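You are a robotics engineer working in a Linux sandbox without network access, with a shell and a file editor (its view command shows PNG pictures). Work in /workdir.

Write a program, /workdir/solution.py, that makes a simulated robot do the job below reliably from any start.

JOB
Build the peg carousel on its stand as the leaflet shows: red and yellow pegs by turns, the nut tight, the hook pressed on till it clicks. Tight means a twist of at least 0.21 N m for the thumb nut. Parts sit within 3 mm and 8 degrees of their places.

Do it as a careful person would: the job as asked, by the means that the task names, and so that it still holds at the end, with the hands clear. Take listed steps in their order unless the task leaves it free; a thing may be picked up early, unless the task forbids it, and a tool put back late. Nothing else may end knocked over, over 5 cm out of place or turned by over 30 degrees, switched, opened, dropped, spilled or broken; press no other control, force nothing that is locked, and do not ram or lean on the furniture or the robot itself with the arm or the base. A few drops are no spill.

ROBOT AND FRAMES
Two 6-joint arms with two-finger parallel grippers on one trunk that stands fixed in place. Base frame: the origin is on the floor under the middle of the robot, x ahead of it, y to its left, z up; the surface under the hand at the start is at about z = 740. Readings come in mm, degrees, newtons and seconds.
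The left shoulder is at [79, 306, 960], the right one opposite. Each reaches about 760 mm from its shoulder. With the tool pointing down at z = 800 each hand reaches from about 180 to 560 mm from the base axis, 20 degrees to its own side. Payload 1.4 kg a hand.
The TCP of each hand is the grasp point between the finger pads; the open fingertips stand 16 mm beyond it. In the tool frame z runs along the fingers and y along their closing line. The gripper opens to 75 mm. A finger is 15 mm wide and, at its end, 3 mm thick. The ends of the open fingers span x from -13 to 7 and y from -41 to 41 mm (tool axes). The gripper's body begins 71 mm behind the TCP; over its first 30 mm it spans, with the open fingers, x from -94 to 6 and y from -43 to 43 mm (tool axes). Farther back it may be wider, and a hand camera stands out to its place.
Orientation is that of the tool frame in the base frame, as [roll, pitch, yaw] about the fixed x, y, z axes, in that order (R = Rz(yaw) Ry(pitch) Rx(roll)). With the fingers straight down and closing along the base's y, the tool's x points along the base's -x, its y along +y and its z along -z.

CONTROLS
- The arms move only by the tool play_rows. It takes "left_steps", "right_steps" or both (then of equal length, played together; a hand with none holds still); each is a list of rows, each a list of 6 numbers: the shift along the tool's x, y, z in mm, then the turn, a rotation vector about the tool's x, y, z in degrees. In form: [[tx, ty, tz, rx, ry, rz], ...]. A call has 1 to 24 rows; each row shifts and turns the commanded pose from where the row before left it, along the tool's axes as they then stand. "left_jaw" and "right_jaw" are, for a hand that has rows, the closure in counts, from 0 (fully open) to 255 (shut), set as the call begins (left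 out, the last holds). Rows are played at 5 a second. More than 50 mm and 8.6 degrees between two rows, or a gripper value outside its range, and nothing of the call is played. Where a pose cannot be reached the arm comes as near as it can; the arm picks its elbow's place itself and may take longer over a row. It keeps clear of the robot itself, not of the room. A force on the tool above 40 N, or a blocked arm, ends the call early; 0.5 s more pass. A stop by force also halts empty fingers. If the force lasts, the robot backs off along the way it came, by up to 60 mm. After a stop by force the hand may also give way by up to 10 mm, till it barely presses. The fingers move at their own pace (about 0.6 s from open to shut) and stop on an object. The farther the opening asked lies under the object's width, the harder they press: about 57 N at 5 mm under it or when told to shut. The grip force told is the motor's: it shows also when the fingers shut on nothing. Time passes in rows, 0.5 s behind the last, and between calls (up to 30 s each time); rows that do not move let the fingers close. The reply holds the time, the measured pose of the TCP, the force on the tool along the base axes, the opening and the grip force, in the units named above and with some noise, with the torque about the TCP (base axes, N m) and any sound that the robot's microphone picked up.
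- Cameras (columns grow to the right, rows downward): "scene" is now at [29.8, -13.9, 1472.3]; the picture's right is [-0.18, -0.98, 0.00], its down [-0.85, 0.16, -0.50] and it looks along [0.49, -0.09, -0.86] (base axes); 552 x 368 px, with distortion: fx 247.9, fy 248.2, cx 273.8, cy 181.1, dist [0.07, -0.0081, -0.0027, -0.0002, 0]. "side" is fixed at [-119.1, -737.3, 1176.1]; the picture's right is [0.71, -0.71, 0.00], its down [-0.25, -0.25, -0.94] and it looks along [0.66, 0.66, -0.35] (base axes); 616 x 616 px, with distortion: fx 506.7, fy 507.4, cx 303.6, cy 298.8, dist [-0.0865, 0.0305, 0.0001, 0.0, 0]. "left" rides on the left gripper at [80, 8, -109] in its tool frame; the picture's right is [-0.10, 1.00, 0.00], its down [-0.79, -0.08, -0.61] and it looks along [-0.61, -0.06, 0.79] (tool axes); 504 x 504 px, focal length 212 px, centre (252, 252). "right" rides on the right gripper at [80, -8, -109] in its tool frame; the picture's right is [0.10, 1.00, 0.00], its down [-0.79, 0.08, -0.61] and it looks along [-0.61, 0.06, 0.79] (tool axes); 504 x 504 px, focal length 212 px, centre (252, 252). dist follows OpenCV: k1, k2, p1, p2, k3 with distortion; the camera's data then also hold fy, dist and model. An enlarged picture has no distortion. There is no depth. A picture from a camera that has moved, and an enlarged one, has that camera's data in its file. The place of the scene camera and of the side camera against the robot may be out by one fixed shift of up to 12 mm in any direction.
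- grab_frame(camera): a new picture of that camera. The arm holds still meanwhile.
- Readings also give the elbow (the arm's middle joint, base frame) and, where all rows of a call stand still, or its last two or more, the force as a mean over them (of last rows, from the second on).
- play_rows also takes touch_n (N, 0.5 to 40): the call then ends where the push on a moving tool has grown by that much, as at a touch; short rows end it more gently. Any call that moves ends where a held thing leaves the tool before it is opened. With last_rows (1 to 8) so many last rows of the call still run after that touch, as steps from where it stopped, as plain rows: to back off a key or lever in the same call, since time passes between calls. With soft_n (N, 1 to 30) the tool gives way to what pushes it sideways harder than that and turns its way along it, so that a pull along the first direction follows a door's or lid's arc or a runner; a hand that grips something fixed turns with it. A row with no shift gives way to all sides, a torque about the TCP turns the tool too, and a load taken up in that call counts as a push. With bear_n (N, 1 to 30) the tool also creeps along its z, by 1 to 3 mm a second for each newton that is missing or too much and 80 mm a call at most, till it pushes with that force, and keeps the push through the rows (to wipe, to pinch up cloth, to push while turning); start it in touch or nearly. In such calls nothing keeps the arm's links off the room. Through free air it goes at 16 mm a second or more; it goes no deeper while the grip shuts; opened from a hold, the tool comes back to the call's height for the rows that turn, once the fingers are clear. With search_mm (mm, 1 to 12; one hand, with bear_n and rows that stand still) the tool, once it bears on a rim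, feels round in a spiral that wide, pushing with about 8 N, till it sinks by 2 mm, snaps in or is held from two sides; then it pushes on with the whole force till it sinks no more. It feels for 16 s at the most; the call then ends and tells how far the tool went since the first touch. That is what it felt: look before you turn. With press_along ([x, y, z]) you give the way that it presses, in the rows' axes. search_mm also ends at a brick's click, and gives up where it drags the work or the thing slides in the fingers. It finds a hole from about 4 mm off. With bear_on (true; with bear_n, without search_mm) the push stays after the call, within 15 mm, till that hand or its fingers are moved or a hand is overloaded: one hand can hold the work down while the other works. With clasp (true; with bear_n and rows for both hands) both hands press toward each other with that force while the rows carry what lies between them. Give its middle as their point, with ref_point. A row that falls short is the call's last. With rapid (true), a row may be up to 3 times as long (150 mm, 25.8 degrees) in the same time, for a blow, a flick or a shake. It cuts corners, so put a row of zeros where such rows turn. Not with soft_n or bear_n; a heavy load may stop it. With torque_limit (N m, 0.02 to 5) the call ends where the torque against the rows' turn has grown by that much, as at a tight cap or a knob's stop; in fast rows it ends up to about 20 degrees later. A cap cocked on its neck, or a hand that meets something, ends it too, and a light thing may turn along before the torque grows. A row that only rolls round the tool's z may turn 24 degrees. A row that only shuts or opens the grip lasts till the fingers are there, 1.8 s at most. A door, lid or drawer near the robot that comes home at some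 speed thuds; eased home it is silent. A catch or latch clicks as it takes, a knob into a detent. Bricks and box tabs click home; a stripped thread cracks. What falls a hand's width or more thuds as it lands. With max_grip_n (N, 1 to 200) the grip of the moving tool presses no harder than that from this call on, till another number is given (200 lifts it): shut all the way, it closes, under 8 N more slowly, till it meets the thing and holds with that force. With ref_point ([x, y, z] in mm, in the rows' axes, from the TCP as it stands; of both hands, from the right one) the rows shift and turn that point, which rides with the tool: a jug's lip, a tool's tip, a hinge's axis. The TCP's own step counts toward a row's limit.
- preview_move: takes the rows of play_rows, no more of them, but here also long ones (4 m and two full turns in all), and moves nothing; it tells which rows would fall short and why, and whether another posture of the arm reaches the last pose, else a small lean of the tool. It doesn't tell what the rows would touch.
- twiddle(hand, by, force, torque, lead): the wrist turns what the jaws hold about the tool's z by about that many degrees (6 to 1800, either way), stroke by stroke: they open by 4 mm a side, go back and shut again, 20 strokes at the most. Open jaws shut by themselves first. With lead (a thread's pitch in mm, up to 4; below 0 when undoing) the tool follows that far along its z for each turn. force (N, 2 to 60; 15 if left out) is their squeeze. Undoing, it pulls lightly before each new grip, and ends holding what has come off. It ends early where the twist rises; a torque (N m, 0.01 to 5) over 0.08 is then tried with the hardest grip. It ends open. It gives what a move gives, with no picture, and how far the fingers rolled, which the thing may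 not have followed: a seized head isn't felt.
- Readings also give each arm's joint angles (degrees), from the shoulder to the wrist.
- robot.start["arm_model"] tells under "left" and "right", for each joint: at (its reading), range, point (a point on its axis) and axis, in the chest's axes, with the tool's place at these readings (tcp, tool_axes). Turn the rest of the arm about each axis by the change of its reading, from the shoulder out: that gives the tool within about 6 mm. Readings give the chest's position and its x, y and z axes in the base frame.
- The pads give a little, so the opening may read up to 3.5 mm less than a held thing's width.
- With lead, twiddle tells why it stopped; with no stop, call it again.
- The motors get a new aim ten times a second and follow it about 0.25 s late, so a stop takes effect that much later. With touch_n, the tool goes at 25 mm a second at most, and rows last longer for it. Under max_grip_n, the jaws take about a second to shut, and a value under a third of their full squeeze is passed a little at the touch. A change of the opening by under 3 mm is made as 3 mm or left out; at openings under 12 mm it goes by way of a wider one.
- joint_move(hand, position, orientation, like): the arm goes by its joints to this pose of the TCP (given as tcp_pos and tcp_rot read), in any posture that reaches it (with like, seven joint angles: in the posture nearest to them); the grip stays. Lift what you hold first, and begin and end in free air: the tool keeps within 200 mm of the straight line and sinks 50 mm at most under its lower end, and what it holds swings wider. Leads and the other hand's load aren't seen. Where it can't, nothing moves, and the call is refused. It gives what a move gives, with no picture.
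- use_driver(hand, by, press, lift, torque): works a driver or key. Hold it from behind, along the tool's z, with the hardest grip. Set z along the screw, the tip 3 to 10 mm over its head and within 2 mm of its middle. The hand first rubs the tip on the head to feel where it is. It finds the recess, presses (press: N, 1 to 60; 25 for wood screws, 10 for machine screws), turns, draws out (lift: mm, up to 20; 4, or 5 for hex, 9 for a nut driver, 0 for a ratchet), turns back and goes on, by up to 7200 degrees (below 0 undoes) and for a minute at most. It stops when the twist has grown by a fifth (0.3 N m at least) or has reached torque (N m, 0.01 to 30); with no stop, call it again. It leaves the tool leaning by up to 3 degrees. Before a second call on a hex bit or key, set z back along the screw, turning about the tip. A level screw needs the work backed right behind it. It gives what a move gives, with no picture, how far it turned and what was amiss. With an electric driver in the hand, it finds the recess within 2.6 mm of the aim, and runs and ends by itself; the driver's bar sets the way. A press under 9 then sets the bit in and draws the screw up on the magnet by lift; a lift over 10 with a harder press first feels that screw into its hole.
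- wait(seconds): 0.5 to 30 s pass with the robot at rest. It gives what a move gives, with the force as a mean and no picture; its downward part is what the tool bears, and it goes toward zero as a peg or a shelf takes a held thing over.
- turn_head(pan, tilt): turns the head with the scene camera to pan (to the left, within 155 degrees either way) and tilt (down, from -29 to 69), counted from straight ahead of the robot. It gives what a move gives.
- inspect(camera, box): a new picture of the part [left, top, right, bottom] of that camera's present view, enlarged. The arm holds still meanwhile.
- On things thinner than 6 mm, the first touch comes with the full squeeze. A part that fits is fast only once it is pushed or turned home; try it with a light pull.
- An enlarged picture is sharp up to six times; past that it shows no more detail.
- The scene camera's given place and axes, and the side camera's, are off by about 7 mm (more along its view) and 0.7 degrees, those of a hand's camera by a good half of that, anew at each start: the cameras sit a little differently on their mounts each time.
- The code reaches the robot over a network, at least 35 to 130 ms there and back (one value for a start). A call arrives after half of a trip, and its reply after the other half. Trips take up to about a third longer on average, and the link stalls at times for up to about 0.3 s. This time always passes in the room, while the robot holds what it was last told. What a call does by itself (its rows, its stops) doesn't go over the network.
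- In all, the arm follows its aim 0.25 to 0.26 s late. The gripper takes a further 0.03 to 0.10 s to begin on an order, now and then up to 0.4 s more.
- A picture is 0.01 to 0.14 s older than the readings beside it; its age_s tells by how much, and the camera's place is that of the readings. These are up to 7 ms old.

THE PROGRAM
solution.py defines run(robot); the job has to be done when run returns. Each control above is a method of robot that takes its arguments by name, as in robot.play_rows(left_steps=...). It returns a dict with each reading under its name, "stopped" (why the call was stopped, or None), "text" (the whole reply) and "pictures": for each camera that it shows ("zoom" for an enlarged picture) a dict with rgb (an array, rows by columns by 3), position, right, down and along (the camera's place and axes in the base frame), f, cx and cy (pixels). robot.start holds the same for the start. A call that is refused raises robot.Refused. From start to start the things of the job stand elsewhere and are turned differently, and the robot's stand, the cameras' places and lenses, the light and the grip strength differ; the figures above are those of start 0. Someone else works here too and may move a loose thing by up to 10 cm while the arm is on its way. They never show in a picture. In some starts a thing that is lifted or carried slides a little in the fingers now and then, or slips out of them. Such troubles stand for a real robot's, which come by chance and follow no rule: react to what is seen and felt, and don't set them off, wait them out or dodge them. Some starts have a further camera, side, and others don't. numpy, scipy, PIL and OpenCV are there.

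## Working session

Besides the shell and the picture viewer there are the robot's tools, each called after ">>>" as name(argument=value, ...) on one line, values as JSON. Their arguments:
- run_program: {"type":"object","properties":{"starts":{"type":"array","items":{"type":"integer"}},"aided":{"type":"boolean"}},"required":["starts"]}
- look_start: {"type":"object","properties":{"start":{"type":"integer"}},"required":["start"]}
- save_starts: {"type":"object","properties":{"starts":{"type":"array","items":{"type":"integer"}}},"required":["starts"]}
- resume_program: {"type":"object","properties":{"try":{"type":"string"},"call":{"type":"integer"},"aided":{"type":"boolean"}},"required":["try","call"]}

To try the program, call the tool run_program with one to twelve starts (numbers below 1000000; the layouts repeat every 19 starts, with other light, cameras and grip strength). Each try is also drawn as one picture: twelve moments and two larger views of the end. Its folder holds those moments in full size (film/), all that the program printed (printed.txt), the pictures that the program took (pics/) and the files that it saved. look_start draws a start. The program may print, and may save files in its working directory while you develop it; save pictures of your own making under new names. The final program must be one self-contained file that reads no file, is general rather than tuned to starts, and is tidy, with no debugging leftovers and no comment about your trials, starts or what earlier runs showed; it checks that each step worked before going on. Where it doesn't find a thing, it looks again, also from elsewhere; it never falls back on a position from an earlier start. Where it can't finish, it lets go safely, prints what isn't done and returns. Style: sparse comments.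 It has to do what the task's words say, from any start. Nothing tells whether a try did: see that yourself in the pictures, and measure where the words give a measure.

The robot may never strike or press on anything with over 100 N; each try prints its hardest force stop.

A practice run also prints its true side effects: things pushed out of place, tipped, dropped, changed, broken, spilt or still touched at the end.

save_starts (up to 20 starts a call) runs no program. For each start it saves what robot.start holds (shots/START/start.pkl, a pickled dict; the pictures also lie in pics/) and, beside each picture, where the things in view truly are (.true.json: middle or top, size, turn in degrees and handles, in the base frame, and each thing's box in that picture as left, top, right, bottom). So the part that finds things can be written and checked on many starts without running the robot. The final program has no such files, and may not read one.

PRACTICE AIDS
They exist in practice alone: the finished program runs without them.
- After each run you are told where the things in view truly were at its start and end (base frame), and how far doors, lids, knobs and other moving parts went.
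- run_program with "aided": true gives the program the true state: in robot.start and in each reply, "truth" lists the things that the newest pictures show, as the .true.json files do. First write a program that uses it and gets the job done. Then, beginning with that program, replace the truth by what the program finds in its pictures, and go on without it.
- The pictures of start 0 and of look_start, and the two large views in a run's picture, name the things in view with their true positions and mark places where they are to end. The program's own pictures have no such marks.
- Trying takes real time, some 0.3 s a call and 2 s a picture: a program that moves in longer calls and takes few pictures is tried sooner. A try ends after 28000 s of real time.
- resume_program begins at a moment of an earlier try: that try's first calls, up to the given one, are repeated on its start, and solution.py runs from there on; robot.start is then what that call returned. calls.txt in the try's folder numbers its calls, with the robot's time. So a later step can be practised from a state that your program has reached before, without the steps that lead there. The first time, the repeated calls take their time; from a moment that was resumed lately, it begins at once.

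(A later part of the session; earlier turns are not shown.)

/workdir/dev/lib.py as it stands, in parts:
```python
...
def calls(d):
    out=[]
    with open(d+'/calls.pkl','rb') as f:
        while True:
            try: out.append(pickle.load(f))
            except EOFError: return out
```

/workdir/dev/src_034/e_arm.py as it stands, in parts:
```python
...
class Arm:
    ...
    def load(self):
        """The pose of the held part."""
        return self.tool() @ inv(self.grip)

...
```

```bash
cd /workdir; cat src/j_skill.py
```

```text
# ---------------------------------------------------------------- taking parts up and putting them down

GRIP_FORCE, DRAG_FORCE = 40, 4.0
ROLLS = [turned(STILL, rot(EX, a), SHAPES['arm'].solids[0].centre) for a in (180, 90, -90)]
UPTURN = ROLLS[0]
OUTLOOKS = np.array([rot(EZ, yaw) @ rot(EY, -tilt) @ DOWN @ rot(EZ, roll) for yaw in range(0, 360, 20)
                     for tilt in (0, 20, 40, 60) for roll in range(-150, 181 if tilt else -149, 30)])


def centred(grip, planned):
    """A grip as the closing fingers leave it: square to them and in their middle."""
    R = swing(grip[:3, 1], planned[:3, 1]) @ grip[:3, :3]
    return pose(R, grip[:3, 3] + planned[:3, 1] * (planned[:3, 1] @ (planned[:3, 3] - grip[:3, 3])))


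def squared(grip):
    """The two grips that may come of closing on an arm's bar across its corners, with their grades."""
    middle, closing = SHAPES['arm'].solids[0].centre, grip[:3, 1]
    return [(turned(grip, swing(closing, axis * np.sign(axis @ closing)), middle), grade)
            for axis, grade in ((EY, SURE), (EZ, INTERIM))]


class Handler(Worker):
    """Takes parts up, passes them on, slides them and puts them down."""

    @contextlib.contextmanager
    def trying(self, arm, T):
        """Plans shun a tool pose at which a step ends in trouble."""
        try:
            yield
        except Trouble:
            self.planner.failed[arm.hand].append(T)
            raise

    def in_sight(self, arm, part, T, shunned):
        """How well a hand's camera shows a part from a tool pose, from 0 to 1, given lines of sight that were no good."""
        P, eye = apply(part.T, SKINS[part.shape][::8]), (T @ arm.mount)[:3, 3]
        bodies, sight = self.world.bodies(part) + gripper_bodies(T, arm.width), unit(eye - part.centre)
        hidden = np.any([shape.hides(apply(inv(X), P), apply(inv(X), eye), 0) for shape, X in bodies], 0)
        end_on = [part.T[:3, 0], -part.T[:3, 0]] * (part.kind == 'arm')
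        return (1 - hidden.mean()) * ramp(sight[2], 0.0, 0.4) * np.prod([ramp(angle(sight, way), 15, 45) for way in shunned + end_on])

    def vantage(self, arm, part, shunned):
        """The joints from which a hand sees a part much better than it does now, or None."""
        now = self.in_sight(arm, part, arm.tool(), shunned)
        note('in sight', '%.2f' % now)  #DBG
        if now > 0.6:
            return None
        T = np.concatenate([pose(OUTLOOKS, part.centre - OUTLOOKS @ apply(arm.mount, far * GAZE)) for far in (215, 280)])
        q, margin = arm.joints(T)
        k = np.flatnonzero(margin > 6)
        k = k[np.argsort(np.abs(q[k] - arm.q).sum(1))[:200]]
        k = k[self.room(arm, q[k]) > 16][:90] if len(k) else k
        worth = [self.in_sight(arm, part, T[n], shunned) - np.abs(q[n] - arm.q).sum() / 1000 - 0.1 * (n >= len(OUTLOOKS)) for n in k]
        return q[k[np.argmax(worth)]] if max(worth, default=0) > now + 0.05 else None

    def examine(self, arm, part):
        """Look closely at a loose part, from elsewhere if it doesn't show well from where the hand is."""
        home, shunned = arm.q, []
        for _ in range(2):
            better = self.vantage(arm, part, shunned)
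            if better is not None:
                self.travel(arm, better)
            self.look(arm)
            if self.fit_lying(part, self.zoom(arm, round_about(apply(part.T, part.shape.corners), 14))):
                break
            shunned.append(unit((arm.tool() @ arm.mount)[:3, 3] - part.centre))
        else:
            self.duds[part.kind].append(part.T)
            raise Trouble(f'a {part.kind} is not where it was')
        if np.abs(arm.q - home).max() > 1:
            self.travel(arm, home)
            self.look(arm)

    def fit_lying(self, part, view):
        """Find how a loose part lies from a close view. Returns whether it is there."""
        kind, others, colour = part.kind, self.world.bodies(part), COLOURS[part.kind]
        alike = [(shape, T) for shape, T in others if (shape.colour == colour).any()]
        weight = evidence(view, colour, masked(view, alike + [(shape, view.T @ T) for shape, T in view.blind]))
        shaded, least_support = view.shaded(colour), 0.4 if kind == 'nut' else 0.48

        def fitted(starts, likely, settle=True):
            return [judged(shaded, kind, weight, T, others, likely, settle) for T in starts]

        def plausible(fit):
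            return fit[1] + fit[2] > 0.7 and fit[2] > least_support

        def rank(fit):
            return fit[0] * (0.2 + fit[2]) * (1 if plausible(fit) else 0.8)

        fits = fitted([part.T], 1.0) + fitted([part.T], 0.95, False) + fitted(part.rivals, 0.9)
        _, _, support, T = max(fits, key=rank)
        if support < 0.78 or not balanced(part.shape, T, others) or kind == 'arm' and tab_shows(view, T, others):
            sight = unit(part.centre - self.scene.T[:3, 3])
            ways = [sight] + [way for way in part.T[:3, :3].T if abs(way[2]) < 0.7]
            fits += fitted([shifted(part.T, way * far) for way in ways for far in (-18, -8, 8, 18)], 0.85)
            fits += fitted([shifted(part.T, sight * far) for far in (-10, 10)], 0.8, False)
            fits += fitted(guesses(view, kind, weight, view.pixel(part.centre))[:6], 0.85)
            rolled = [T] + [T @ roll for roll in ROLLS if kind == 'arm']
            fits += fitted(rolled[1:], 0.9) + fitted([levelled(kind, X) for X in rolled], 0.95)
            T = max(fits, key=rank)[3]
            fits += fitted([shifted(X, X[:3, 0] * far) for X in (T, levelled(kind, T)) for far in range(-12, 13, 6)], 0.92)
        best = max(fits, key=rank)
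        note('examine', kind, 'mean %.2f sup %.2f' % best[1:3], np.argmax([rank(f) for f in fits]), offset_from(best[3], part.T, part.shape.centre), view=view, bodies=[(part.shape, best[3])])  #DBG
        if plausible(best):
            part.T = part.lay = nearest_twin(kind, best[3], part.T)
            part.rivals = []
        return plausible(best)

    def between_fingers(self, arm, part):
        """Whether a part still lies as it did, now that the open fingers stand round it."""
        view, others = self.hand_view(arm, [132, 132, 372, 372]), self.world.bodies(part)
        shown, whole = (visible_edges(view, part.shape, part.T, hiding, 9999)[1].sum() for hiding in (others, ()))
        grazing = unit(view.T[:3, 3] - part.centre)[2] < 0.25
        return shown < max(0.5 * whole, 12) or self.refit(part, [view], spread(1.5, 2)) or grazing

    def approach(self, arm, T, opening):
        """Bring a hand to where it looks at a tool pose, with the other hand out of the way."""
        self.park(self.other(arm))
        if abs(arm.width - opening) > 5:
            arm.jaw(opening)
        self.travel(arm, arm.joints(backed(T, LOOK_BACK))[0])

    def close_on(self, arm, T, grasps, g, opening):
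        """Shut the fingers on a part that is at pose T."""
        if grasps.grade[g] == ROUGH:
            arm.jaw(0, 6)
        arm.jaw(0, GRIP_FORCE)
        note('grip', 'width %.1f of %.1f' % (arm.width, grasps.width[g]), offset_from(arm.tool(), T @ grasps.T[g], ORIGIN))  #DBG
        if not -4.5 - 3 * (grasps.grade[g] == ROUGH) < arm.width - grasps.width[g] < 4 or arm.width < 3:
            arm.jaw(opening)
            arm.line(backed(arm.tool(), LOOK_BACK))
            raise Trouble('the fingers missed a part')
        arm.grip, arm.grade = centred(inv(T) @ arm.tool(), grasps.T[g]), grasps.grade[g]

    def pick(self, part, leg):
        """Take a part up. Returns False if it lies otherwise than the plan had it."""
        arm, grasps, cloud = self.arms[leg.hand], GRASPS[part.kind], self.world.cloud(part)
        grasp, width = grasps.T[leg.g], grasps.width[[leg.g]]
        planned = part.T @ grasp
        with self.trying(arm, planned):
            self.approach(arm, planned, min(width[0] + 34, 75))
            self.examine(arm, part)
            if self.caught(part.kind, part.T):
                part.place, part.fast = (part.kind, 0), part.kind == 'hook'
                return False
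            T = part.T @ grasp
            T = shifted(T, EZ * np.clip(0.8 - floor_room(T[None], width + OPENINGS[0])[0], 0, 2.0))
            far, turn = gap(planned, T)
            (cost,), (opening,) = self.planner.access(T[None], width, cloud)
            lift, = self.planner.lifts(part, T[None], width, cloud)
            if far > 8 or turn > 12 or cost == NEVER or not lift.any() or arm.joints(np.array([T, shifted(T, lift)]))[1].min() < -0.5:
                note('replan', '%.1f %.1f' % (far, turn), cost, lift)  #DBG
                self.planner.failed[arm.hand].append(planned)
                return False
            arm.jaw(opening)
            arm.line(backed(T, 30), step=8)
            arm.line(T, step=5)
            off = arm.settle(T, near=(1.0, 1.0, 0.8), lean=1.2, tries=12)
            note('at', '%.1f' % off, offset_from(arm.tool(), T, ORIGIN), arm.force)  #DBG
            if off > 3.2 or not self.between_fingers(arm, part):
                arm.line(backed(arm.tool(), LOOK_BACK), step=8)
                raise Trouble(f'the fingers do not get round a {part.kind}')
            self.close_on(arm, part.T, grasps, leg.g, opening)
            # Too wide a grip on a hanging peg has the rack in it as well.
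            for rise in (2, 4):
                if part.kind in PEGS and hanging(part.T) and arm.width > width[0] + 0.3:
                    arm.jaw(opening)
                    arm.settle(shifted(T, rise * EZ), near=(1.0, 1.0, 0.6), lean=1.2, tries=6)
                    self.close_on(arm, part.T, grasps, leg.g, opening)
            arm.held, part.T, part.lay, self.rig.clicks = part, None, part.T, 0
            part.moves, part.shaky = part.moves + 1, False
            self.lift(arm, lift)
            self.see_held(arm)
            part.lay = shifted(arm.load(), -lift)
        return True

    def lift(self, arm, shift):
        """Lift the gripped part. If it doesn't come, it is let go where it was."""
        start, part, width = arm.tool(), arm.held, arm.width
        for share in (15 / np.linalg.norm(shift), 1):
            goal = shifted(start, share * shift)
            with contextlib.suppress(Trouble):
                arm.line(goal, step=5)
            note('lift', offset_from(arm.tool(), goal, ORIGIN), arm.force)  #DBG
            short = gap(arm.tool(), goal)[0]
            if short > 20 or short > 6 and arm.force[2] < -6:
                with contextlib.suppress(Trouble):
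                    arm.line(start if arm.width > width - 3 else arm.tool(), step=5)
                self.release(arm, part.lay)
                raise Trouble(f'a {part.kind} does not come up')

    def see_held(self, arm, views=None):
        """Find how the part sits in the fingers. Returns whether it was seen."""
        part, tool = arm.held, arm.tool()
        if arm.width < 3:
            raise Trouble(f'a {part.kind} slipped out')
        views = views or [self.zoom(arm, round_about(apply(arm.load(), part.shape.corners), 12))]
        doubt = doubt_of([2.5, 1.2, 2.5], [1.5, 5, 1.5], tool)
        grips = squared(arm.grip) if arm.grade == ROUGH and arm.width < 12.6 else [(arm.grip, arm.grade)]
        if part.kind == 'hook' or grips[0][1] == ROUGH:
            spin = np.r_[ORIGIN, 8 * arm.load()[:3, 2 if part.kind == 'hook' else 0]]
            doubt += np.outer(spin, spin)

        def near(T, scale):
            return self.locate(views, part.shape, T, scale * doubt, lambda _: self.world.bodies())

        fits = [(*near(tool @ inv(grip), 1), grade) for grip, grade in grips]
        support, T, seen, grade = max(fits, key=lambda fit: fit[0])
        if support < 0.58:
            slid = near(T, 8)
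            fits.append(slid)  #DBG
            if slid[0] > support + 0.08:
                support, T, seen = slid
        # From above, an arm that lies on its back looks much like one that doesn't.
        if part.kind == 'arm' and min((met for _, met, shown in seen if shown > 0.3), default=0) < 0.68:
            upturned = near(T @ UPTURN, 3)
            fits.append(upturned)  #DBG
            if upturned[0] > max(support + 0.08, 0.6):
                (support, T, seen), part.lay = upturned, part.lay @ UPTURN
        note('held', part.kind, ['%.2f' % f[0] for f in fits], to_vec(inv(tool) @ T @ arm.grip), *['%.2f %.1f' % f[1:] for f in seen], views=views, bodies=[(part.shape, T)])  #DBG
        if support > 0.4:
            arm.grip, arm.grade = inv(T) @ tool, grade
        return support > 0.4

    def hand_over(self, giver, leg):
        """Pass the held part to the other hand. Returns the hand that has it then."""
        taker, part = self.other(giver), giver.held
        grasps, g = GRASPS[part.kind], leg.detail
        opening = grasps.width[g] + 14
        self.park(taker)
        with self.trying(taker, leg.target @ grasps.T[g]):
            self.travel(giver, giver.joints(leg.target @ giver.grip)[0])
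            self.look(giver)
            self.see_held(giver)
            T = giver.load()
            taker.jaw(opening + 20)
            self.travel(taker, taker.joints(backed(T @ grasps.T[g], LOOK_BACK))[0])
            self.look(taker)
            for back, doubt in ((22, doubt_of(3.5, 3)), (0, doubt_of(2, 2))):
                near = self.zoom(taker, round_about(apply(T, part.shape.corners), 10))
                near.others = []
                support, X, _ = self.locate([near], part.shape, T, doubt, lambda X: gripper_bodies(X @ giver.grip, giver.width))
                note('offer', '%.2f' % support, offset_from(X, T, part.shape.centre), view=near, bodies=[(part.shape, X)] + gripper_bodies(X @ giver.grip, giver.width))  #DBG
                if support < 0.35 or giver.width < 3:
                    taker.line(backed(taker.tool(), 30))
                    self.planner.failed[taker.hand].append(leg.target @ grasps.T[g])
                    self.park(taker)
                    self.see_held(giver)
                    return giver
                T = X
                taker.jaw(opening)
                taker.line(backed(T @ grasps.T[g], back), step=5)
            taker.settle(T @ grasps.T[g], near=(1.2, 1.2, 1.2), lean=1.5, tries=8)
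            self.close_on(taker, T, grasps, g, opening)
        giver.jaw(giver.width + 12)
        giver.held, taker.held, part.passed = None, part, True
        giver.line(backed(giver.tool(), LOOK_BACK), step=7)
        self.park(giver)
        self.see_held(taker)
        return taker

    def release(self, arm, T, place=None):
        part = arm.held
        arm.jaw(arm.width + 9)
        part.T, part.lay, part.place, part.passed, arm.held = T, T, place, False, None
        arm.line(backed(arm.tool(), LOOK_BACK - 10), step=7)

    def put_down(self, arm, target):
        """Lay the held part on the mat. Returns False if its grip won't do for that."""
        kind, planned = arm.held.kind, target @ arm.grip
        self.park(self.other(arm))
        with self.trying(arm, planned):
            self.travel(arm, arm.joints(shifted(planned, EZ * 30))[0])
            self.look(arm)
            self.see_held(arm)
            T = shifted(target, EZ * 0.5) @ arm.grip
            T = shifted(T, EZ * max(-floor_room(T[None], arm.width + 9)[0], 0))
            if gap(planned, T)[1] > 12 or arm.joints(T)[1] < -2:
                note('poor grip', gap(planned, T), arm.joints(T)[1])  #DBG
                return False
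            arm.line(T, step=4)
            self.release(arm, target)
        if not steady(kind, target):
            self.survey()
        return True

    def slide(self, part, hand, T, shift):
        """Slide a part with the tips of the shut fingers, which first touch it at pose T."""
        arm, touch, pushing = self.arms[hand], inv(part.T) @ T, part.kind != 'cover'
        run_up = -RUN_UP * unit(shift) if pushing else 3 * EZ
        self.planner.failed[hand].append(T)
        part.moves += 1
        self.approach(arm, shifted(T, run_up), 40)
        self.examine(arm, part)
        moved = (apply(part.T @ touch, TIP * EZ) - apply(T, TIP * EZ)) * [1, 1, not pushing]
        # Between fixed things the fingers keep to their planned line.
        if stroke_room(shifted(T, moved)[None], run_up, shift, self.world.cloud(part))[0] < 2:
            aside = moved - (moved @ unit(shift)) * unit(shift)
            if np.linalg.norm(aside) > 3:
                return
            moved -= aside
        if np.linalg.norm(moved) > 12 or gap(part.T @ touch, T)[1] > 25 and pushing:
            return
        T = shifted(T, moved)
        arm.jaw(0, 10)
        arm.line(backed(shifted(T, run_up), 12), step=7)
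        arm.line(shifted(T, run_up), step=4)
        arm.settle(shifted(T, run_up), TIP * EZ, near=(1.2, 1.2, 0.8), lean=1.5, tries=4)
        along = np.r_[np.zeros(3), np.linspace(0, 1, int(np.linalg.norm(shift) / 4) + 2)]
        path = arm.joints(shifted(np.array([T] * len(along)), along[:, None] * shift))[0]
        aims = [q + arm.lead(q, TIP * EZ, -EZ * DRAG_FORCE * min(n / 3, not pushing)) for n, q in enumerate(path)]
        arm.follow(aims, free=False, touch_n=15)
        # The joints' friction can pass for a touch, so a stroke that ends early gets a second go.
        reached = np.abs(path - arm.q).sum(1).argmin()
        if reached < len(path) - 3:
            arm.follow(aims[reached:], free=False, touch_n=15)
        note('slid', offset_from(arm.tool(), shifted(T, shift), TIP * EZ), arm.force)  #DBG
        arm.line(shifted(arm.tool(), -3 * unit(shift) if pushing else 6 * EZ), step=3)
        arm.line(backed(arm.tool(), LOOK_BACK), step=7)
        part.T = part.lay = shifted(part.T, shift)
        self.survey()
```

```bash
cd /workdir; cat src/k_fasten.py
```

```text
# ---------------------------------------------------------------- fitting parts

# The point of a part that goes in first, how far it goes in, and how well it has to be aimed.
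MATE = {'arm': (0, 0, -10.4), 'red': (0, 0, -50), 'yellow': (0, 0, -50), 'cover': (0, 0, 0), 'nut': (0, 0, 0), 'hook': (0, 0, 0)}
ENTRY = {'arm': 10.4, 'red': 50.2, 'yellow': 50.2, **{kind: STUD_TOP - z for kind, z in STACK.items()}}
SLACK = {'arm': 0.35, 'red': 0.7, 'yellow': 0.7, 'cover': 0.45, 'nut': 0.45, 'hook': 0.4}
# A part feels for its hole on a line through it: how far out, how high over the rim, and the push outward and up.
SWEEP = np.array([(-2, 2.5, 0, 0), (-2, 1.2, 0, 0), (-2, 0, 0, 0), (-2, -0.8, 0, -1.5), (-2, -0.8, 0.5, -3), (-1.2, -0.8, 1.2, -3.5),
                  (-0.4, -0.8, 1.2, -3.5), (0.4, -0.8, 1.2, -3.5), (1.2, -0.8, 1.2, -3.5), (2, -0.8, 1.2, -3.5)])
DIP = np.array([(0, high, 0, 0) for high in np.linspace(2.5, -7.5, 7)])
# How high over its place a part stays till it is screwed or pressed home.
PROUD = {'nut': 8.7, 'hook': 3.0}
PITCH, TWIST, WRIST_FRICTION = 1.5, 0.29, 0.08


def nut_grip(tilt):
    """A grip that keeps the fingertips above the nut's underside."""
    R = rot(EY, tilt) @ DOWN
    return pose(R, [0, 0, 2.2 + 6 * abs(R[2, 0])] - R @ [1, 0, TIP])


def angles(first, last):
    return np.linspace(first, last, int(abs(last - first) / 8) + 2)[1:]


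class Fitter(Handler):
    """Fits parts to the carousel, screws the nut down and presses the hook home."""

    def seat(self, place, seat):
        """Where a pose on the ideal carousel lies on the real one. A seat with no place is one in the rack."""
        base = self.socket(place)
        return (base.T @ inv(PLACES['arm'][base.place][0]) if base else self.world.hub if place else STILL) @ seat

    def sight(self, eyes, place, seat):
        """Look at the part in the last of some hands and at its place. Returns the tool's pose for the part to sit there."""
        arm = eyes[-1]
        part = arm.held
        mouth = apply(self.seat(place, seat), MATE[part.kind]) + EZ * ENTRY[part.kind]
        views = self.anchored(eyes, place, np.r_[apply(arm.load(), part.shape.corners), round_about(mouth, 12)], [(part.shape, arm.load())])
        if not self.see_held(arm, views):
            raise Trouble(f'a {part.kind} is not seen in the fingers')
        return self.seat(place, seat) @ arm.grip

    def hover(self, arm, place, seat):
        """Bring the held part over its place, and the other hand to watch. Returns the hands that see it."""
        part, other, T = arm.held, self.other(arm), self.seat(place, seat)
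        self.park(other)
        q, margin = arm.joints(shifted(np.array([T] * 3), np.c_[HOVER[part.kind] + np.array([20, 10, 0])] * EZ) @ arm.grip)
        self.travel(arm, q[np.r_[margin[:2] > 1, True].argmax()])
        self.see_held(arm)
        q, margin = arm.joints(shifted(T, EZ * HOVER[part.kind]) @ arm.grip)
        if margin > 0 and self.room(arm, q[None])[0] > 2:
            arm.line(arm.tool(q))
        self.look(arm)
        mouth = apply(T, MATE[part.kind]) + EZ * ENTRY[part.kind]
        points = np.r_[apply(arm.load(), SKINS[part.shape][::30]), round_about(mouth + 8 * EZ, 5)]
        watched = self.watch(other, points, self.world.bodies(), mouth - (arm.tool() @ arm.mount)[:3, 3])
        return [other, arm][not watched:]

    def lower(self, eyes, place, seat, target, drop):
        """Try the held part in its place, and lower it to the end if it goes in. Returns whether it did, and its height."""
        arm = eyes[-1]
        kind = arm.held.kind

        def off(T):
            return offset_from(arm.tool(), T, apply(inv(arm.grip), MATE[kind]))[:3]

        point, steps, axes = apply(inv(arm.grip), MATE[kind]), DIP if kind in PEGS else SWEEP, np.array([arm.outward(target), EZ])
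        path = shifted(np.array([target] * len(steps)), steps[:, :2] @ axes + ENTRY[kind] * EZ)
        arm.line(path[0], step=4)
        left = arm.settle(path[0], point, near=(0.9, SLACK[kind], 1.2), lean=0.8)
        e0 = offset_from(arm.tool(), path[0], point)  #DBG
        if left > 6:
            note('held back', e0)  #DBG
            return False, off(target)[2]
        arm.follow([q + arm.lead(q, point, push @ axes) for q, push in zip(arm.joints(path[1:])[0], steps[1:, 2:])], free=False)
        e1 = offset_from(arm.tool(), target, point)  #DBG
        target = self.sight(eyes, place, seat)
        note('enter', place, 'left %.1f' % left, 'q2 %.0f' % arm.q[2], axes[0][:2], e0[:3], e1[:3], offset_from(arm.tool(), target, apply(inv(arm.grip), MATE[kind])), arm.force)  #DBG
        if off(target)[2] > ENTRY[kind] - 2.5 or np.hypot(*off(target)[:2]) > 6:
            return False, off(target)[2]
        arm.line(shifted(target, EZ * (drop if kind in PEGS else -2.0)), step=3, free=False)
        if abs(off(target)[2] - drop) > 2.5:
            target = self.sight(eyes, place, seat)
        note('down', offset_from(arm.tool(), target, apply(inv(arm.grip), MATE[kind])), arm.force)  #DBG
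        return off(target)[2] < PROUD.get(kind, drop) + 4.5 and np.hypot(*off(target)[:2]) < 6, off(target)[2]

    def fit(self, arm, place, seat, drop):
        """Put the held part in its place, let go and see that it sits. Returns False if its grip won't do for that."""
        part, planned = arm.held, self.seat(place, seat) @ arm.grip
        with self.trying(arm, planned):
            eyes = self.hover(arm, place, seat)
            for attempt in range(7):
                target = self.sight(eyes, place, seat)
                low = shifted(target, EZ * drop)[None]
                if gripper_room(low, arm.width, self.world.fitting_cloud(part))[0] < 0 or arm.joints(low)[1] < 0 or gap(planned, target)[1] > 25:
                    note('poor grip', gap(planned, target), gripper_room(low, arm.width, self.world.cloud()), arm.joints(low)[1])  #DBG
                    self.planner.failed[arm.hand].append(target)
                    arm.line(shifted(arm.tool(), EZ * 12))
                    return False
                search = SLACK[part.kind] * min(attempt // 2, 2) * (rot(EZ, 137.5 * attempt) @ EX)
                entered, high = self.lower(eyes, place, seat, shifted(target, search), drop)
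                if entered or self.caught(part.kind, arm.load()):
                    break
                arm.line(shifted(arm.tool(), EZ * (ENTRY[part.kind] + 5 - min(high, ENTRY[part.kind]))), step=2)
            else:
                raise Trouble(f'a {part.kind} does not go in')
            if part.kind == 'hook':
                part.fast = self.press_home(arm)
            self.release(arm, shifted(self.seat(place, seat), EZ * high * (part.kind == 'nut')), place)
            if not self.sits(part, eyes):
                raise Trouble(f'a {part.kind} does not sit')
        return True

    def bear(self, arm, point, forces):
        """Bear down with a point of the tool, with each of some forces in turn."""
        lead = arm.lead(arm.q, point, -EZ)
        arm.play([arm.q + lead * f + np.where(lead > 0, arm.lag[1], arm.lag[0]) * np.minimum(np.abs(lead) * f, 1) for f in forces])

    def press_home(self, arm):
        """Press the held hook down. Returns whether it clicked."""
        point = inv(arm.grip)[:3, 3]
        T0 = arm.tool()  #DBG
        with contextlib.suppress(Trouble):
            for force in range(6, 34, 3):
                self.bear(arm, point, [force - 2, force - 1, force])
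                note('press', force, offset_from(arm.tool(), T0, point), arm.force, arm.moment)  #DBG
                if self.rig.clicks:
                    break
            self.bear(arm, point, [force * 0.6, force * 0.3, 0])
        return self.rig.clicks > 0

    def best_stroke(self):
        """The hand and grip that turn the nut farthest in one go, with the first and the last angle."""
        yaws, cloud, best = np.arange(-360.0, 360, 5), self.world.cloud(), (-NEVER, None)
        for arm in self.arms.values():
            for tilt in np.arange(-45, 46, 5):
                T = pose(rot(EZ, yaws), apply(self.world.hub, EZ * STACK['nut'])) @ nut_grip(tilt)
                q, margin = arm.joints(T)
                fine = (margin > 5) & (arm.joints(shifted(T, 40 * EZ))[1] > 0) & (self.world.wrist_room(arm.hand, q) > 15)
                if fine.any():
                    fine[fine] = gripper_room(shifted(T[fine], 6 * EZ), 46, cloud) > 3
                for first, last in np.flatnonzero(np.diff(np.r_[0, fine, 0])).reshape(-1, 2):
                    failures = sum(unlike(T[first:last], X).min() < 0.5 for X in self.planner.failed[arm.hand])
                    worth = min(yaws[last - 1] - yaws[first], 190) - abs(tilt) - 2 * max(50 - q[last - 1, 2], 0) - 40 * failures
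                    if last - first > 6:
                        best = max(best, (worth, (arm, nut_grip(tilt), yaws[last - 1], yaws[first])), key=lambda b: b[0])
        if best[1] is None:
            raise Trouble('no hand can turn the nut')
        return best[1]

    def see_nut(self, arm, nut):
        """Find how high the nut is on the stud. Returns whether it was seen."""
        self.look(arm)
        seen = self.refit(nut, [self.zoom(arm, round_about(nut.centre, 20))], spread([1, 1, 3], 1))
        nut.T = pose(None, nut.T[:3, 3])
        return seen

    def tighten(self, nut):
        """Run the nut down with a light grip, then twist it tight in small steps."""
        arm, grip, first, last = self.best_stroke()
        note('stroke', arm.hand, to_vec(grip), first, last)  #DBG

        def at(yaws, sink=0.0):
            return shifted(pose(rot(EZ, yaws), nut.T[:3, 3]) @ grip, np.multiply.outer(-np.asarray(sink), EZ))

        self.park(self.other(arm))
        with self.trying(arm, at(first)):
            arm.jaw(46)
            self.travel(arm, arm.joints(at(first, -30))[0])
            self.see_nut(arm, nut)
            arm.line(at(first), step=5)
            force, before, unseen, stiff = 40, np.inf, 0, False
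            for _ in range(60):
                unseen = 0 if self.see_nut(arm, nut) else unseen + 1
                left = nut.T[2, 3] - STACK['nut']
                firm, before = stiff or left < 1.0 or (left < 1.8 and before - left < 0.15), left
                if unseen > 2 or not any(arm.settle(at(first), near=(1.0, 1.0, 0.7), lean=1.0) < most for most in (1.5, 2.5, 3.5)):
                    raise Trouble('the fingers do not get round the nut')
                e0 = offset_from(arm.tool(), at(first), ORIGIN)  #DBG
                arm.jaw(0, force if firm else 10)
                note('regrip', 'gap %.2f' % left, firm, e0, offset_from(arm.tool(), at(first), ORIGIN), arm.width, arm.squeeze)  #DBG
                if firm:
                    twist, end = self.twist(arm, at, first, last)
                    force = min(force + 10, 80) if twist > 0.12 else force
                else:
                    twist, (stiff, end) = 0, self.spin(arm, at, first, max(last, first - (left - 0.4) / PITCH * 360))
                arm.jaw(46)
                if twist >= TWIST:
                    arm.line(shifted(arm.tool(), 30 * EZ), step=6)
                    for part in self.world.parts:
                        part.fast |= bool(part.place)
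                    return
                nut.T = shifted(nut.T, -EZ * min((first - end) / 360 * PITCH, max(left, 0)))
                arm.follow(arm.joints(at(angles(end, first), -1.0))[0])
            raise Trouble('the nut does not get tight')

    def spin(self, arm, at, first, last):
        """Turn the lightly gripped nut in one go. Returns whether it was too stiff for that, and the angle reached."""
        yaws = angles(first, last)
        path = arm.joints(at(yaws, (first - yaws) / 360 * PITCH))[0]
        try:
            arm.follow([q + arm.lead(q, ORIGIN, -2.0 * EZ) for q in path], free=False)
        except Trouble:
            return True, yaws[np.abs(path - arm.q).sum(1).argmin()]
        note('turned', first - last, offset_from(arm.tool(), at(last), ORIGIN), arm.force, arm.moment, arm.width)  #DBG
        return False, last

    def twist(self, arm, at, yaw, last):
        """Turn the gripped nut step by step. Returns the twist that it stood, beyond the wrist's friction, and the angle."""
        felt, most = [0.0, 0.0], 0.0
        while yaw > last + 3 and most < TWIST and most - max(felt[-4:]) < 0.08:
            yaw = max(yaw - (10 if max(felt[-2:]) < 0.1 and len(felt) > 4 else 3.5), last)
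            try:
                arm.follow([arm.joints(at(yaw))[0]], free=False)
            except Trouble:
                return max(most, 0.15), yaw
            felt.append(arm.moment[2] - WRIST_FRICTION)
            most = max(most, np.mean(felt[-3:]))
            note('twist', yaw, '%.2f' % felt[-1], offset_from(arm.tool(), at(yaw), ORIGIN), arm.width)  #DBG
        return most, yaw
```

```bash
cd /workdir; ls runs | tail -14; d=runs/034_start95; grep -n "TROUBLE" $d/out.txt | cut -c1-150; awk '$1>=1225 && $1<=1256' $d/out.txt | cut -c1-220 | head -50
```

```text
033_start93
033_start94
034_start106
034_start112
034_start128
034_start77
034_start80
034_start84
034_start85
034_start88
034_start89
034_start91
034_start92
034_start95
839:1253 1974s TROUBLE the left hand stopped short: stopped in row 1 (left hand): the arm was blocked; the commanded pose is now the measured one  
925:1375 2147s TROUBLE the left hand stopped short: stopped in row 3 (left hand): the arm was blocked; the commanded pose is now the measured one  
973:1439 2246s TROUBLE the left hand stopped short: stopped in row 1 (left hand): the arm was blocked; the commanded pose is now the measured one  
1226 1926s look left sup 0.80 0.80 n 873 tries 0 doubt 4 [ 1.57 -0.68 -0.73 -0.   -0.19 -0.25]  [v357]
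1227 1926s offer 0.97 [-0.66 -2.98  0.07  0.75 -0.31  0.55]  [v358]
1230 1930s offer 0.97 [-0.19 -0.25 -0.27  0.   -0.36  0.07]  [v359]
1234 1935s grip width 16.3 of 17.0 [-0.28 -0.04 -0.41  0.03  0.06  0.  ] 
1236 1938s travel right 46 -72.0 [-95. -10. 105.  80.   0.   0.] 
1239 1949s held red ['0.98'] [-0.24 -0.13 -0.22  0.18 -0.28  0.02] 0.98 1.0  [v360]
1239 1949s plan red held  left fit 1.3 cpu 0.0 
1239 1949s travel left 37 -69.2 [-20.  69.  43.   3.  38.  16.] 
1242 1958s held red ['0.98'] [-0.52 -0.06  0.94  0.13 -0.95  0.01] 0.98 1.0  [v361]
1244 1960s look left sup 0.69 0.69 n 895 tries 0 doubt 4 [-2.39 -0.44 -1.01  0.19  0.22 -0.02]  [v362]
1244 1960s watch right 2.5 1.7 [ 0.74  0.52 -0.43] 280.0 [ 0.45 -0.88 -0.16] 
1244 1960s travel right 30 -72.0 [  1.  42.  83.  14. -48.  51.] 
1247 1968s look right sup 0.86 0.86 n 1283 tries 0 doubt 4 [ 0.93 -0.98 -0.6  -0.14 -0.34 -0.31]  [v363]
1249 1968s anchor 0.53 [ 0.29 -0.82 -0.12 -0.01  0.05 -1.19] ('0.68 1.0', array([ 0.4 , -0.28, -0.73])) ('0.37 1.0', array([ 0.12, -0.11, -0.67])) 
1249 1968s held red ['0.79'] [ 1.12  0.2  -3.84 -0.34 -2.57 -0.38] 0.75 1.0 0.83 1.0  [v364] [v365]
1251 1972s !! play_rows stopped in row 1 (left hand): the arm was blocked; the commanded pose is now the measured one [] 
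1251 1972s relax 
1253 1974s TROUBLE the left hand stopped short: stopped in row 1 (left hand): the arm was blocked; the commanded pose is now the measured one  
1253 1974s STATE 1253 real 2855 
1254 1976s plan red held aside left take inf cpu 0.2 
1254 1976s travel right 30 -72.0 [-95. -10. 105.  80.   0.   0.] 
1256 1984s travel left 22 -16.0 [ -8.  53.  67.  64.  -0. -16.] 
```

```bash
cd /workdir; cat src/e_arm.py
```

```text
# ---------------------------------------------------------------- one arm: calibration and motion

DEAD_BAND = np.array([0.38, 0.85, 0.5, 0.45, 0.46, 0.42])
BACKLASH = np.array([0.16, 0.03, 0.03, 0.02, 0.04, 0.02])
STIFFNESS = np.array([1.4, 1.4, 1.4, 0.175, 0.175, 0.175])  # N m to a degree
AIM_SPARE = np.array([1.0, 1.0, 4.0, 0.6, 0.6, 0.6])
LEAST_STEP = np.array([0.02, 0.04, 0.04, 0.05, 0.05, 0.1])
LOCAL_ERROR = np.array([1.0, 1.0, 1.0, 0.3, 0.3, 0.3])


class Calibration:
    """A Kalman filter on the joints' zeros, a shift of the base and an error that is local to a posture."""

    def __init__(self, hand):
        self.hand, self.last = hand, None
        self.x = np.zeros(15)
        self.P = np.diag(np.r_[1.0, 1.2, 1.2, 2.2, 2.0, 2.2, 12, 12, 9, LOCAL_ERROR] ** 2)
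        # The readings are best in the middle of the work space, so the shift goes with the zeros.
        middle = np.array([0, 25, 85, 65, 0, 0.0])
        link = np.eye(15)
        link[6:9, :6] = -self.jacobian(middle, np.eye(4))[:3, :6]
        self.P = link @ self.P @ link.T

    def tool(self, q, kit, x=None):
        x = self.x if x is None else x
        T = fk(self.hand, q + x[:6])
        T = pose(from_vec(x[9:])[:3, :3] @ T[..., :3, :3], T[..., :3, 3] + x[6:9] + x[9:12])
        return inv(kit) @ T

    def joints(self, T, kit):
        T, x = kit @ T, self.x
        return ik(self.hand, pose(from_vec(x[9:])[:3, :3].T @ T[..., :3, :3], T[..., :3, 3] - x[6:9] - x[9:12]), x[:6])

    def jacobian(self, q, kit):
        T = self.tool(q, kit)
        return np.array([offset_from(self.tool(q, kit, self.x + d), T, np.zeros(3)) for d in np.eye(15) * 0.01]).T * 100

    def expect(self, q, kit, drift=0.2):
        """The covariance of the tool's pose at a posture."""
        if self.last is not None:
            keep = np.r_[np.ones(9), np.full(6, np.exp(-np.abs(q - self.last) @ [8, 8, 6, 4, 3, 2] / 250))]
            self.x = self.x * keep
            self.P = self.P * np.outer(keep, keep) + np.diag((1 - keep ** 2) * np.r_[np.zeros(9), LOCAL_ERROR ** 2])
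        self.P = self.P + np.diag(np.r_[np.zeros(9), drift * LOCAL_ERROR] ** 2)
        self.last = q
        J = self.jacobian(q, kit)
        return J @ self.P @ J.T

    def learn(self, q, kit, T, info):
        """Take in a tool pose that was fitted with the expected covariance as its prior."""
        J = self.jacobian(q, kit)
        S = J @ self.P @ J.T
        gain = self.P @ J.T @ np.linalg.inv(S)
        for _ in range(2):
            self.x = self.x + gain @ offset_from(T, self.tool(q, kit), np.zeros(3))
        self.P = self.P - gain @ (S - np.linalg.inv(info)) @ gain.T


class Arm:
    """Poses are true ones in the kit frame; q and aim are as the robot reads and commands them."""

    def __init__(self, rig, hand):
        self.rig, self.hand, self.cal, self.q = rig, hand, Calibration(hand), np.zeros(6)
        self.read(rig.reply)
        self.aim = read_pose(rig.reply, hand)
        picture = rig.reply['pictures'][hand]
        self.mount = inv(self.aim) @ camera_pose(picture)
        self.lens = picture['f'], np.array([picture['cx'], picture['cy']]), len(picture['rgb'])
        self.lag = np.array([-DEAD_BAND, DEAD_BAND])
        self.held, self.grip, self.grade, self.gains = None, None, None, np.ones(3)

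    def read(self, reply):
        motors = ik(self.hand, read_pose(reply, self.hand))[0]
        self.q = np.clip(self.q, motors - BACKLASH, motors + BACKLASH)
        self.moment = np.array(reply[self.hand + '_moment'])
        self.width, self.squeeze = reply[self.hand + '_width'], reply[self.hand + '_gripper_force']
        self.force = np.array(reply[self.hand + '_contact_force'])

    def tool(self, q=None):
        return self.cal.tool(self.q if q is None else q, self.rig.kit)

    def joints(self, T):
        return self.cal.joints(T, self.rig.kit)

    def load(self):
        """The pose of the held part."""
        return self.tool() @ inv(self.grip)

    def play(self, aims, **options):
        """Play joint aims as rows. Only a touch that was asked for may end them early."""
        rows = []
        for T in fk(self.hand, np.clip(aims, LOW - AIM_SPARE, HIGH + AIM_SPARE)):
            v = to_vec(inv(self.aim) @ T)
            count = int(max(np.linalg.norm(v[:3]) / 48, np.linalg.norm(v[3:]) / 8.3)) + 1
            for X in blend(self.aim, T, np.arange(1, count + 1) / count):
                v = to_vec(inv(self.aim) @ X)
                rows.append([round(float(a), 1) for a in v[:3]] + [round(float(a), 2) for a in v[3:]])
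                self.aim = self.aim @ from_vec(rows[-1])
        for first in range(0, len(rows), 24):
            reply = self.rig.call('play_rows', **{self.hand + '_steps': rows[first:first + 24]}, **options)
            if reply['stopped'] or 'out of reach' in reply['text']:
                self.rig.relax()
                if 'touch_n' in options:
                    return
                raise Trouble(f"the {self.hand} hand stopped short: {reply['stopped'] or 'out of reach'}")

    def rates(self, q, point):
        """How a point of the tool shifts and turns for a degree of each joint."""
        return np.array([offset_from(self.tool(q + d), self.tool(q), point) for d in np.eye(6) * 0.01]).T * 100

    def lead(self, q, point, force):
        """How far the joints' aims must lead for a point of the tool to push with a force."""
        return force @ np.degrees(self.rates(q, point)[:3]) / 1000 / STIFFNESS

    def outward(self, T):
        """The level way from the shoulder to a pose."""
        return unit((T[:3, 3] - apply(inv(self.rig.kit), ARM_BASE[self.hand])) * [1, 1, 0])

    def follow(self, path, trust=1.0, free=True, **options):
        """Go along joint positions, with each joint's aim ahead by its friction."""
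        start, ahead = self.q, ik(self.hand, self.aim)[0] - self.q
        at, aims = start.copy(), []
        way = np.zeros(6)
        moving = np.abs(np.array(path) - start).max(0) > LEAST_STEP
        for q in path:
            step = moving & (np.abs(q - at) > LEAST_STEP)
            way, at = np.where(step, np.sign(q - at), way), np.where(step, q, at)
            lag = np.where(way > 0, self.lag[1], self.lag[0])
            taut = ahead / lag > 0.6
            aims.append(np.where(way == 0, start + 0.6 * ahead,
                                 q + np.where(taut & (np.abs(q - start) < 0.5), ahead, trust * lag)))
        self.play(aims, **options)
        seen = ik(self.hand, self.aim)[0] - self.q
        if free and (np.abs(seen) > DEAD_BAND + 2.5).any():
            self.rig.relax()
        elif free:
            for side, sign in enumerate((-1, 1)):
                moved = (way == sign) & ((self.q - start) * sign > 0.15)
                new = sign * np.clip(sign * seen, 0.4 * DEAD_BAND, 1.6 * DEAD_BAND)
                self.lag[side] += np.where(moved, 0.3 * (new - self.lag[side]), 0)

    def line(self, T, step=6.0, **options):
        """Go straight to a pose."""
        now = self.tool()
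        far, turn = gap(now, T)
        count = int(max(far / step, turn / step * 2)) + 1
        self.follow(self.joints(blend(now, T, np.arange(1, count + 1) / count))[0], **options)

    def settle(self, T, point=(0, 0, 0), near=(0.5, 0.5, 0.7), lean=0.8, tries=10):
        """Bring a point of the tool to where it is at pose T. Returns the error left, in tolerances (outward, across, up)."""
        out = self.outward(T)
        scale = block_diag(np.array([out, np.cross(EZ, out), EZ]) / np.c_[list(near)], np.eye(3) / lean)
        for n in range(tries + 1):
            error = scale @ offset_from(T, self.tool(), point)
            if np.abs(error).max() < 1 or n == tries:
                return np.abs(error).max()
            if n == 6 and np.abs(error).max() > 3:
                self.rig.relax()
            J = scale @ self.rates(self.q, point)
            turn = np.linalg.solve(J.T @ J + np.eye(6) * 0.5, J.T @ error)
            self.follow([self.q + turn * min(1, 3 / np.abs(turn).max())], trust=0.8)

    def jaw(self, opening, force=200):
        """Set the fingers. As they let go the aim goes slack, so that friction keeps the arm where it is."""
        counts = int(np.clip(round(255 * (1 - opening / 75)), 0, 255))
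        aim = self.q + self.lag.mean(0) if opening and self.squeeze > 2 else ik(self.hand, self.aim)[0]
        self.play([aim], max_grip_n=force, **{self.hand + '_jaw': counts})
        for _ in range(3):
            if abs(self.width - opening) > 3 and self.squeeze < min(0.5 * force, 4):
                self.rig.call('wait', seconds=0.5)


class Rig:
    """The robot, with its latest readings."""

    def __init__(self, robot):
        self.robot, self.reply, self.kit, self.clicks = robot, robot.start, np.eye(4), 0
        self.arms = {hand: Arm(self, hand) for hand in HANDS}

    def call(self, name, **arguments):
        self.reply = getattr(self.robot, name)(**arguments)
        self.clicks += any(line.startswith('heard') and ('snap' in line or 'click' in line)
                           for line in self.reply['text'].splitlines())
        if 'left_tcp_pos' in self.reply:
            for arm in self.arms.values():
                arm.read(self.reply)
        return self.reply

    def relax(self):
        """Command the arms to where they are, so that their aims are known again."""
        note('relax')  #DBG
        for hand, arm in self.arms.items():
            arm.aim = fk(hand, np.clip(arm.q, LOW, HIGH))
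            with contextlib.suppress(self.robot.Refused):
                self.call('joint_move', hand=hand, position=arm.aim[:3, 3].tolist(), like=joints_told(hand, arm.q),
                          orientation=Rotation.from_matrix(arm.aim[:3, :3]).as_euler('xyz', degrees=True).tolist())

    def picture(self, camera, box=None):
        if box is None:
            return self.call('grab_frame', camera=camera)['pictures'][camera]
        return self.call('inspect', camera=camera, box=[int(v) for v in box])['pictures']['zoom']
```

```bash
cd /workdir; d=runs/034_start95; cat dev/xp.py | head -70; python3 - <<'E'
import pickle,numpy as np
c=pickle.load(open('/workdir/runs/034_start95/calls.pkl','rb'))
print(type(c),len(c),type(c[0]))
x=c[1250]
print(x if len(str(x))<1500 else str(x)[:1500])
E
```

```text
import pickle, traceback
np.set_printoptions(precision=2, suppress=True, linewidth=200)
_T0, LIMIT = time.time(), 9999
_LOG = {'f': None, 'n': 0, 'rig': None}


def note(*a, view=None, bodies=(), views=()):
    if _LOG['f'] is None:
        _LOG['f'] = open('out.txt', 'w')
    tag = ''
    for view in [view] * (view is not None) + list(views):
        _LOG['n'] += 1
        tag += ' [v%03d]' % _LOG['n']
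        im = np.clip(view.rgb, 0, 255).astype(np.uint8)[..., ::-1].copy()
        names = {id(s): k for k, s in dict(SHAPES, STAND=STAND, HUB=HUB, PALM=PALM, F1=FINGERS[1], F0=FINGERS[-1], CAMERA=CAMERA).items()}
        pickle.dump(dict(jpg=cv2.imencode('.jpg', im, [1, 96])[1], f=view.f, c=view.c, T=view.T, gains=view.gains,
                         blind=[(names[id(s)], T) for s, T in view.blind], others=[(names[id(s)], T) for s, T in view.others],
                         world=[(names[id(s)], T) for s, T in _LOG['w'].world.bodies()] if _LOG['w'].world else [], bodies=[(names[id(s)], T) for s, T in bodies]),
                    open('v%03d.pkl' % _LOG['n'], 'wb'))
    rig = _LOG['rig']
    print('%d %.0fs' % (rig.count, getattr(rig, 'last', {}).get('time_s', 0)) if rig else '', *a, tag, file=_LOG['f'], flush=True)


_call = Rig.call


def _counted(self, name, **k):
    _LOG['rig'] = self
    self.count = getattr(self, 'count', 0) + 1
    t0 = time.time()
    r = _call(self, name, **k)
    if 'c' not in _LOG:
        _LOG['c'] = open('calls.pkl', 'wb')
    pickle.dump(dict(n=self.count, name=name, k=k, t0=t0, t1=time.time(), aim={h: a.aim for h, a in self.arms.items()},
                     r={a: b for a, b in r.items() if a != 'pictures'}), _LOG['c'])
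    _LOG['c'].flush()
    if 'left_tcp_pos' in r:
        self.last = r
    odd = [l for l in r.get('text', '').split('\n') if any(x in l.lower() for x in ('sound', 'click', 'thud', 'short', 'crack', 'hear'))]
    if r.get('stopped') or odd:
        note('!!', name, r.get('stopped'), odd)
    return r


Rig.call = _counted


def save_state(w):
    st = dict(kit=w.rig.kit, frame=w.frame, scene=(w.scene.T, w.scene.gains), hub=w.world.hub, clutter=[s.points for s in w.world.clutter[:-1]],
              parts=[dict((k, v) for k, v in p.__dict__.items() if k != 'shape') for p in w.world.parts], count=w.rig.count, failed=w.planner.failed,
              reply={k: v for k, v in w.rig.last.items() if k != 'pictures'},
              extra={k: v for k, v in w.__dict__.items() if isinstance(v, (int, float, bool, str, set, np.ndarray))},
              duds=w.duds, last_seen=None,
              arms={h: dict(cal=a.cal.__dict__, held=w.world.parts.index(a.held) if a.held else None,
                            rest={k: v for k, v in a.__dict__.items() if k not in ('cal', 'held', 'rig')}) for h, a in w.arms.items()})
    pickle.dump(st, open('state%04d.pkl' % w.rig.count, 'wb'))
    note('STATE', w.rig.count, 'real %.0f' % (time.time() - _T0))
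    if time.time() - _T0 > LIMIT:
        raise TimeoutError


def load_state(cls, robot, st):
    class Fake:
        Refused = robot.Refused if robot else Trouble
        start = dict(st['reply'], pictures={h: dict(right=EX, down=EY, along=EZ, position=ORIGIN, f=1, cx=1, cy=1, rgb=np.zeros((2, 2, 3))) for h in HANDS + ('scene',)})
    w = cls(Fake)
    w.rig.robot, w.rig.kit, w.frame, w.rig.count, w.rig.last = robot, st['kit'], st['frame'], st['count'], st['reply']
    w.__dict__.update(st['extra'])Traceback (most recent call last):
  File "<stdin>", line 3, in <module>
KeyError: 0
```

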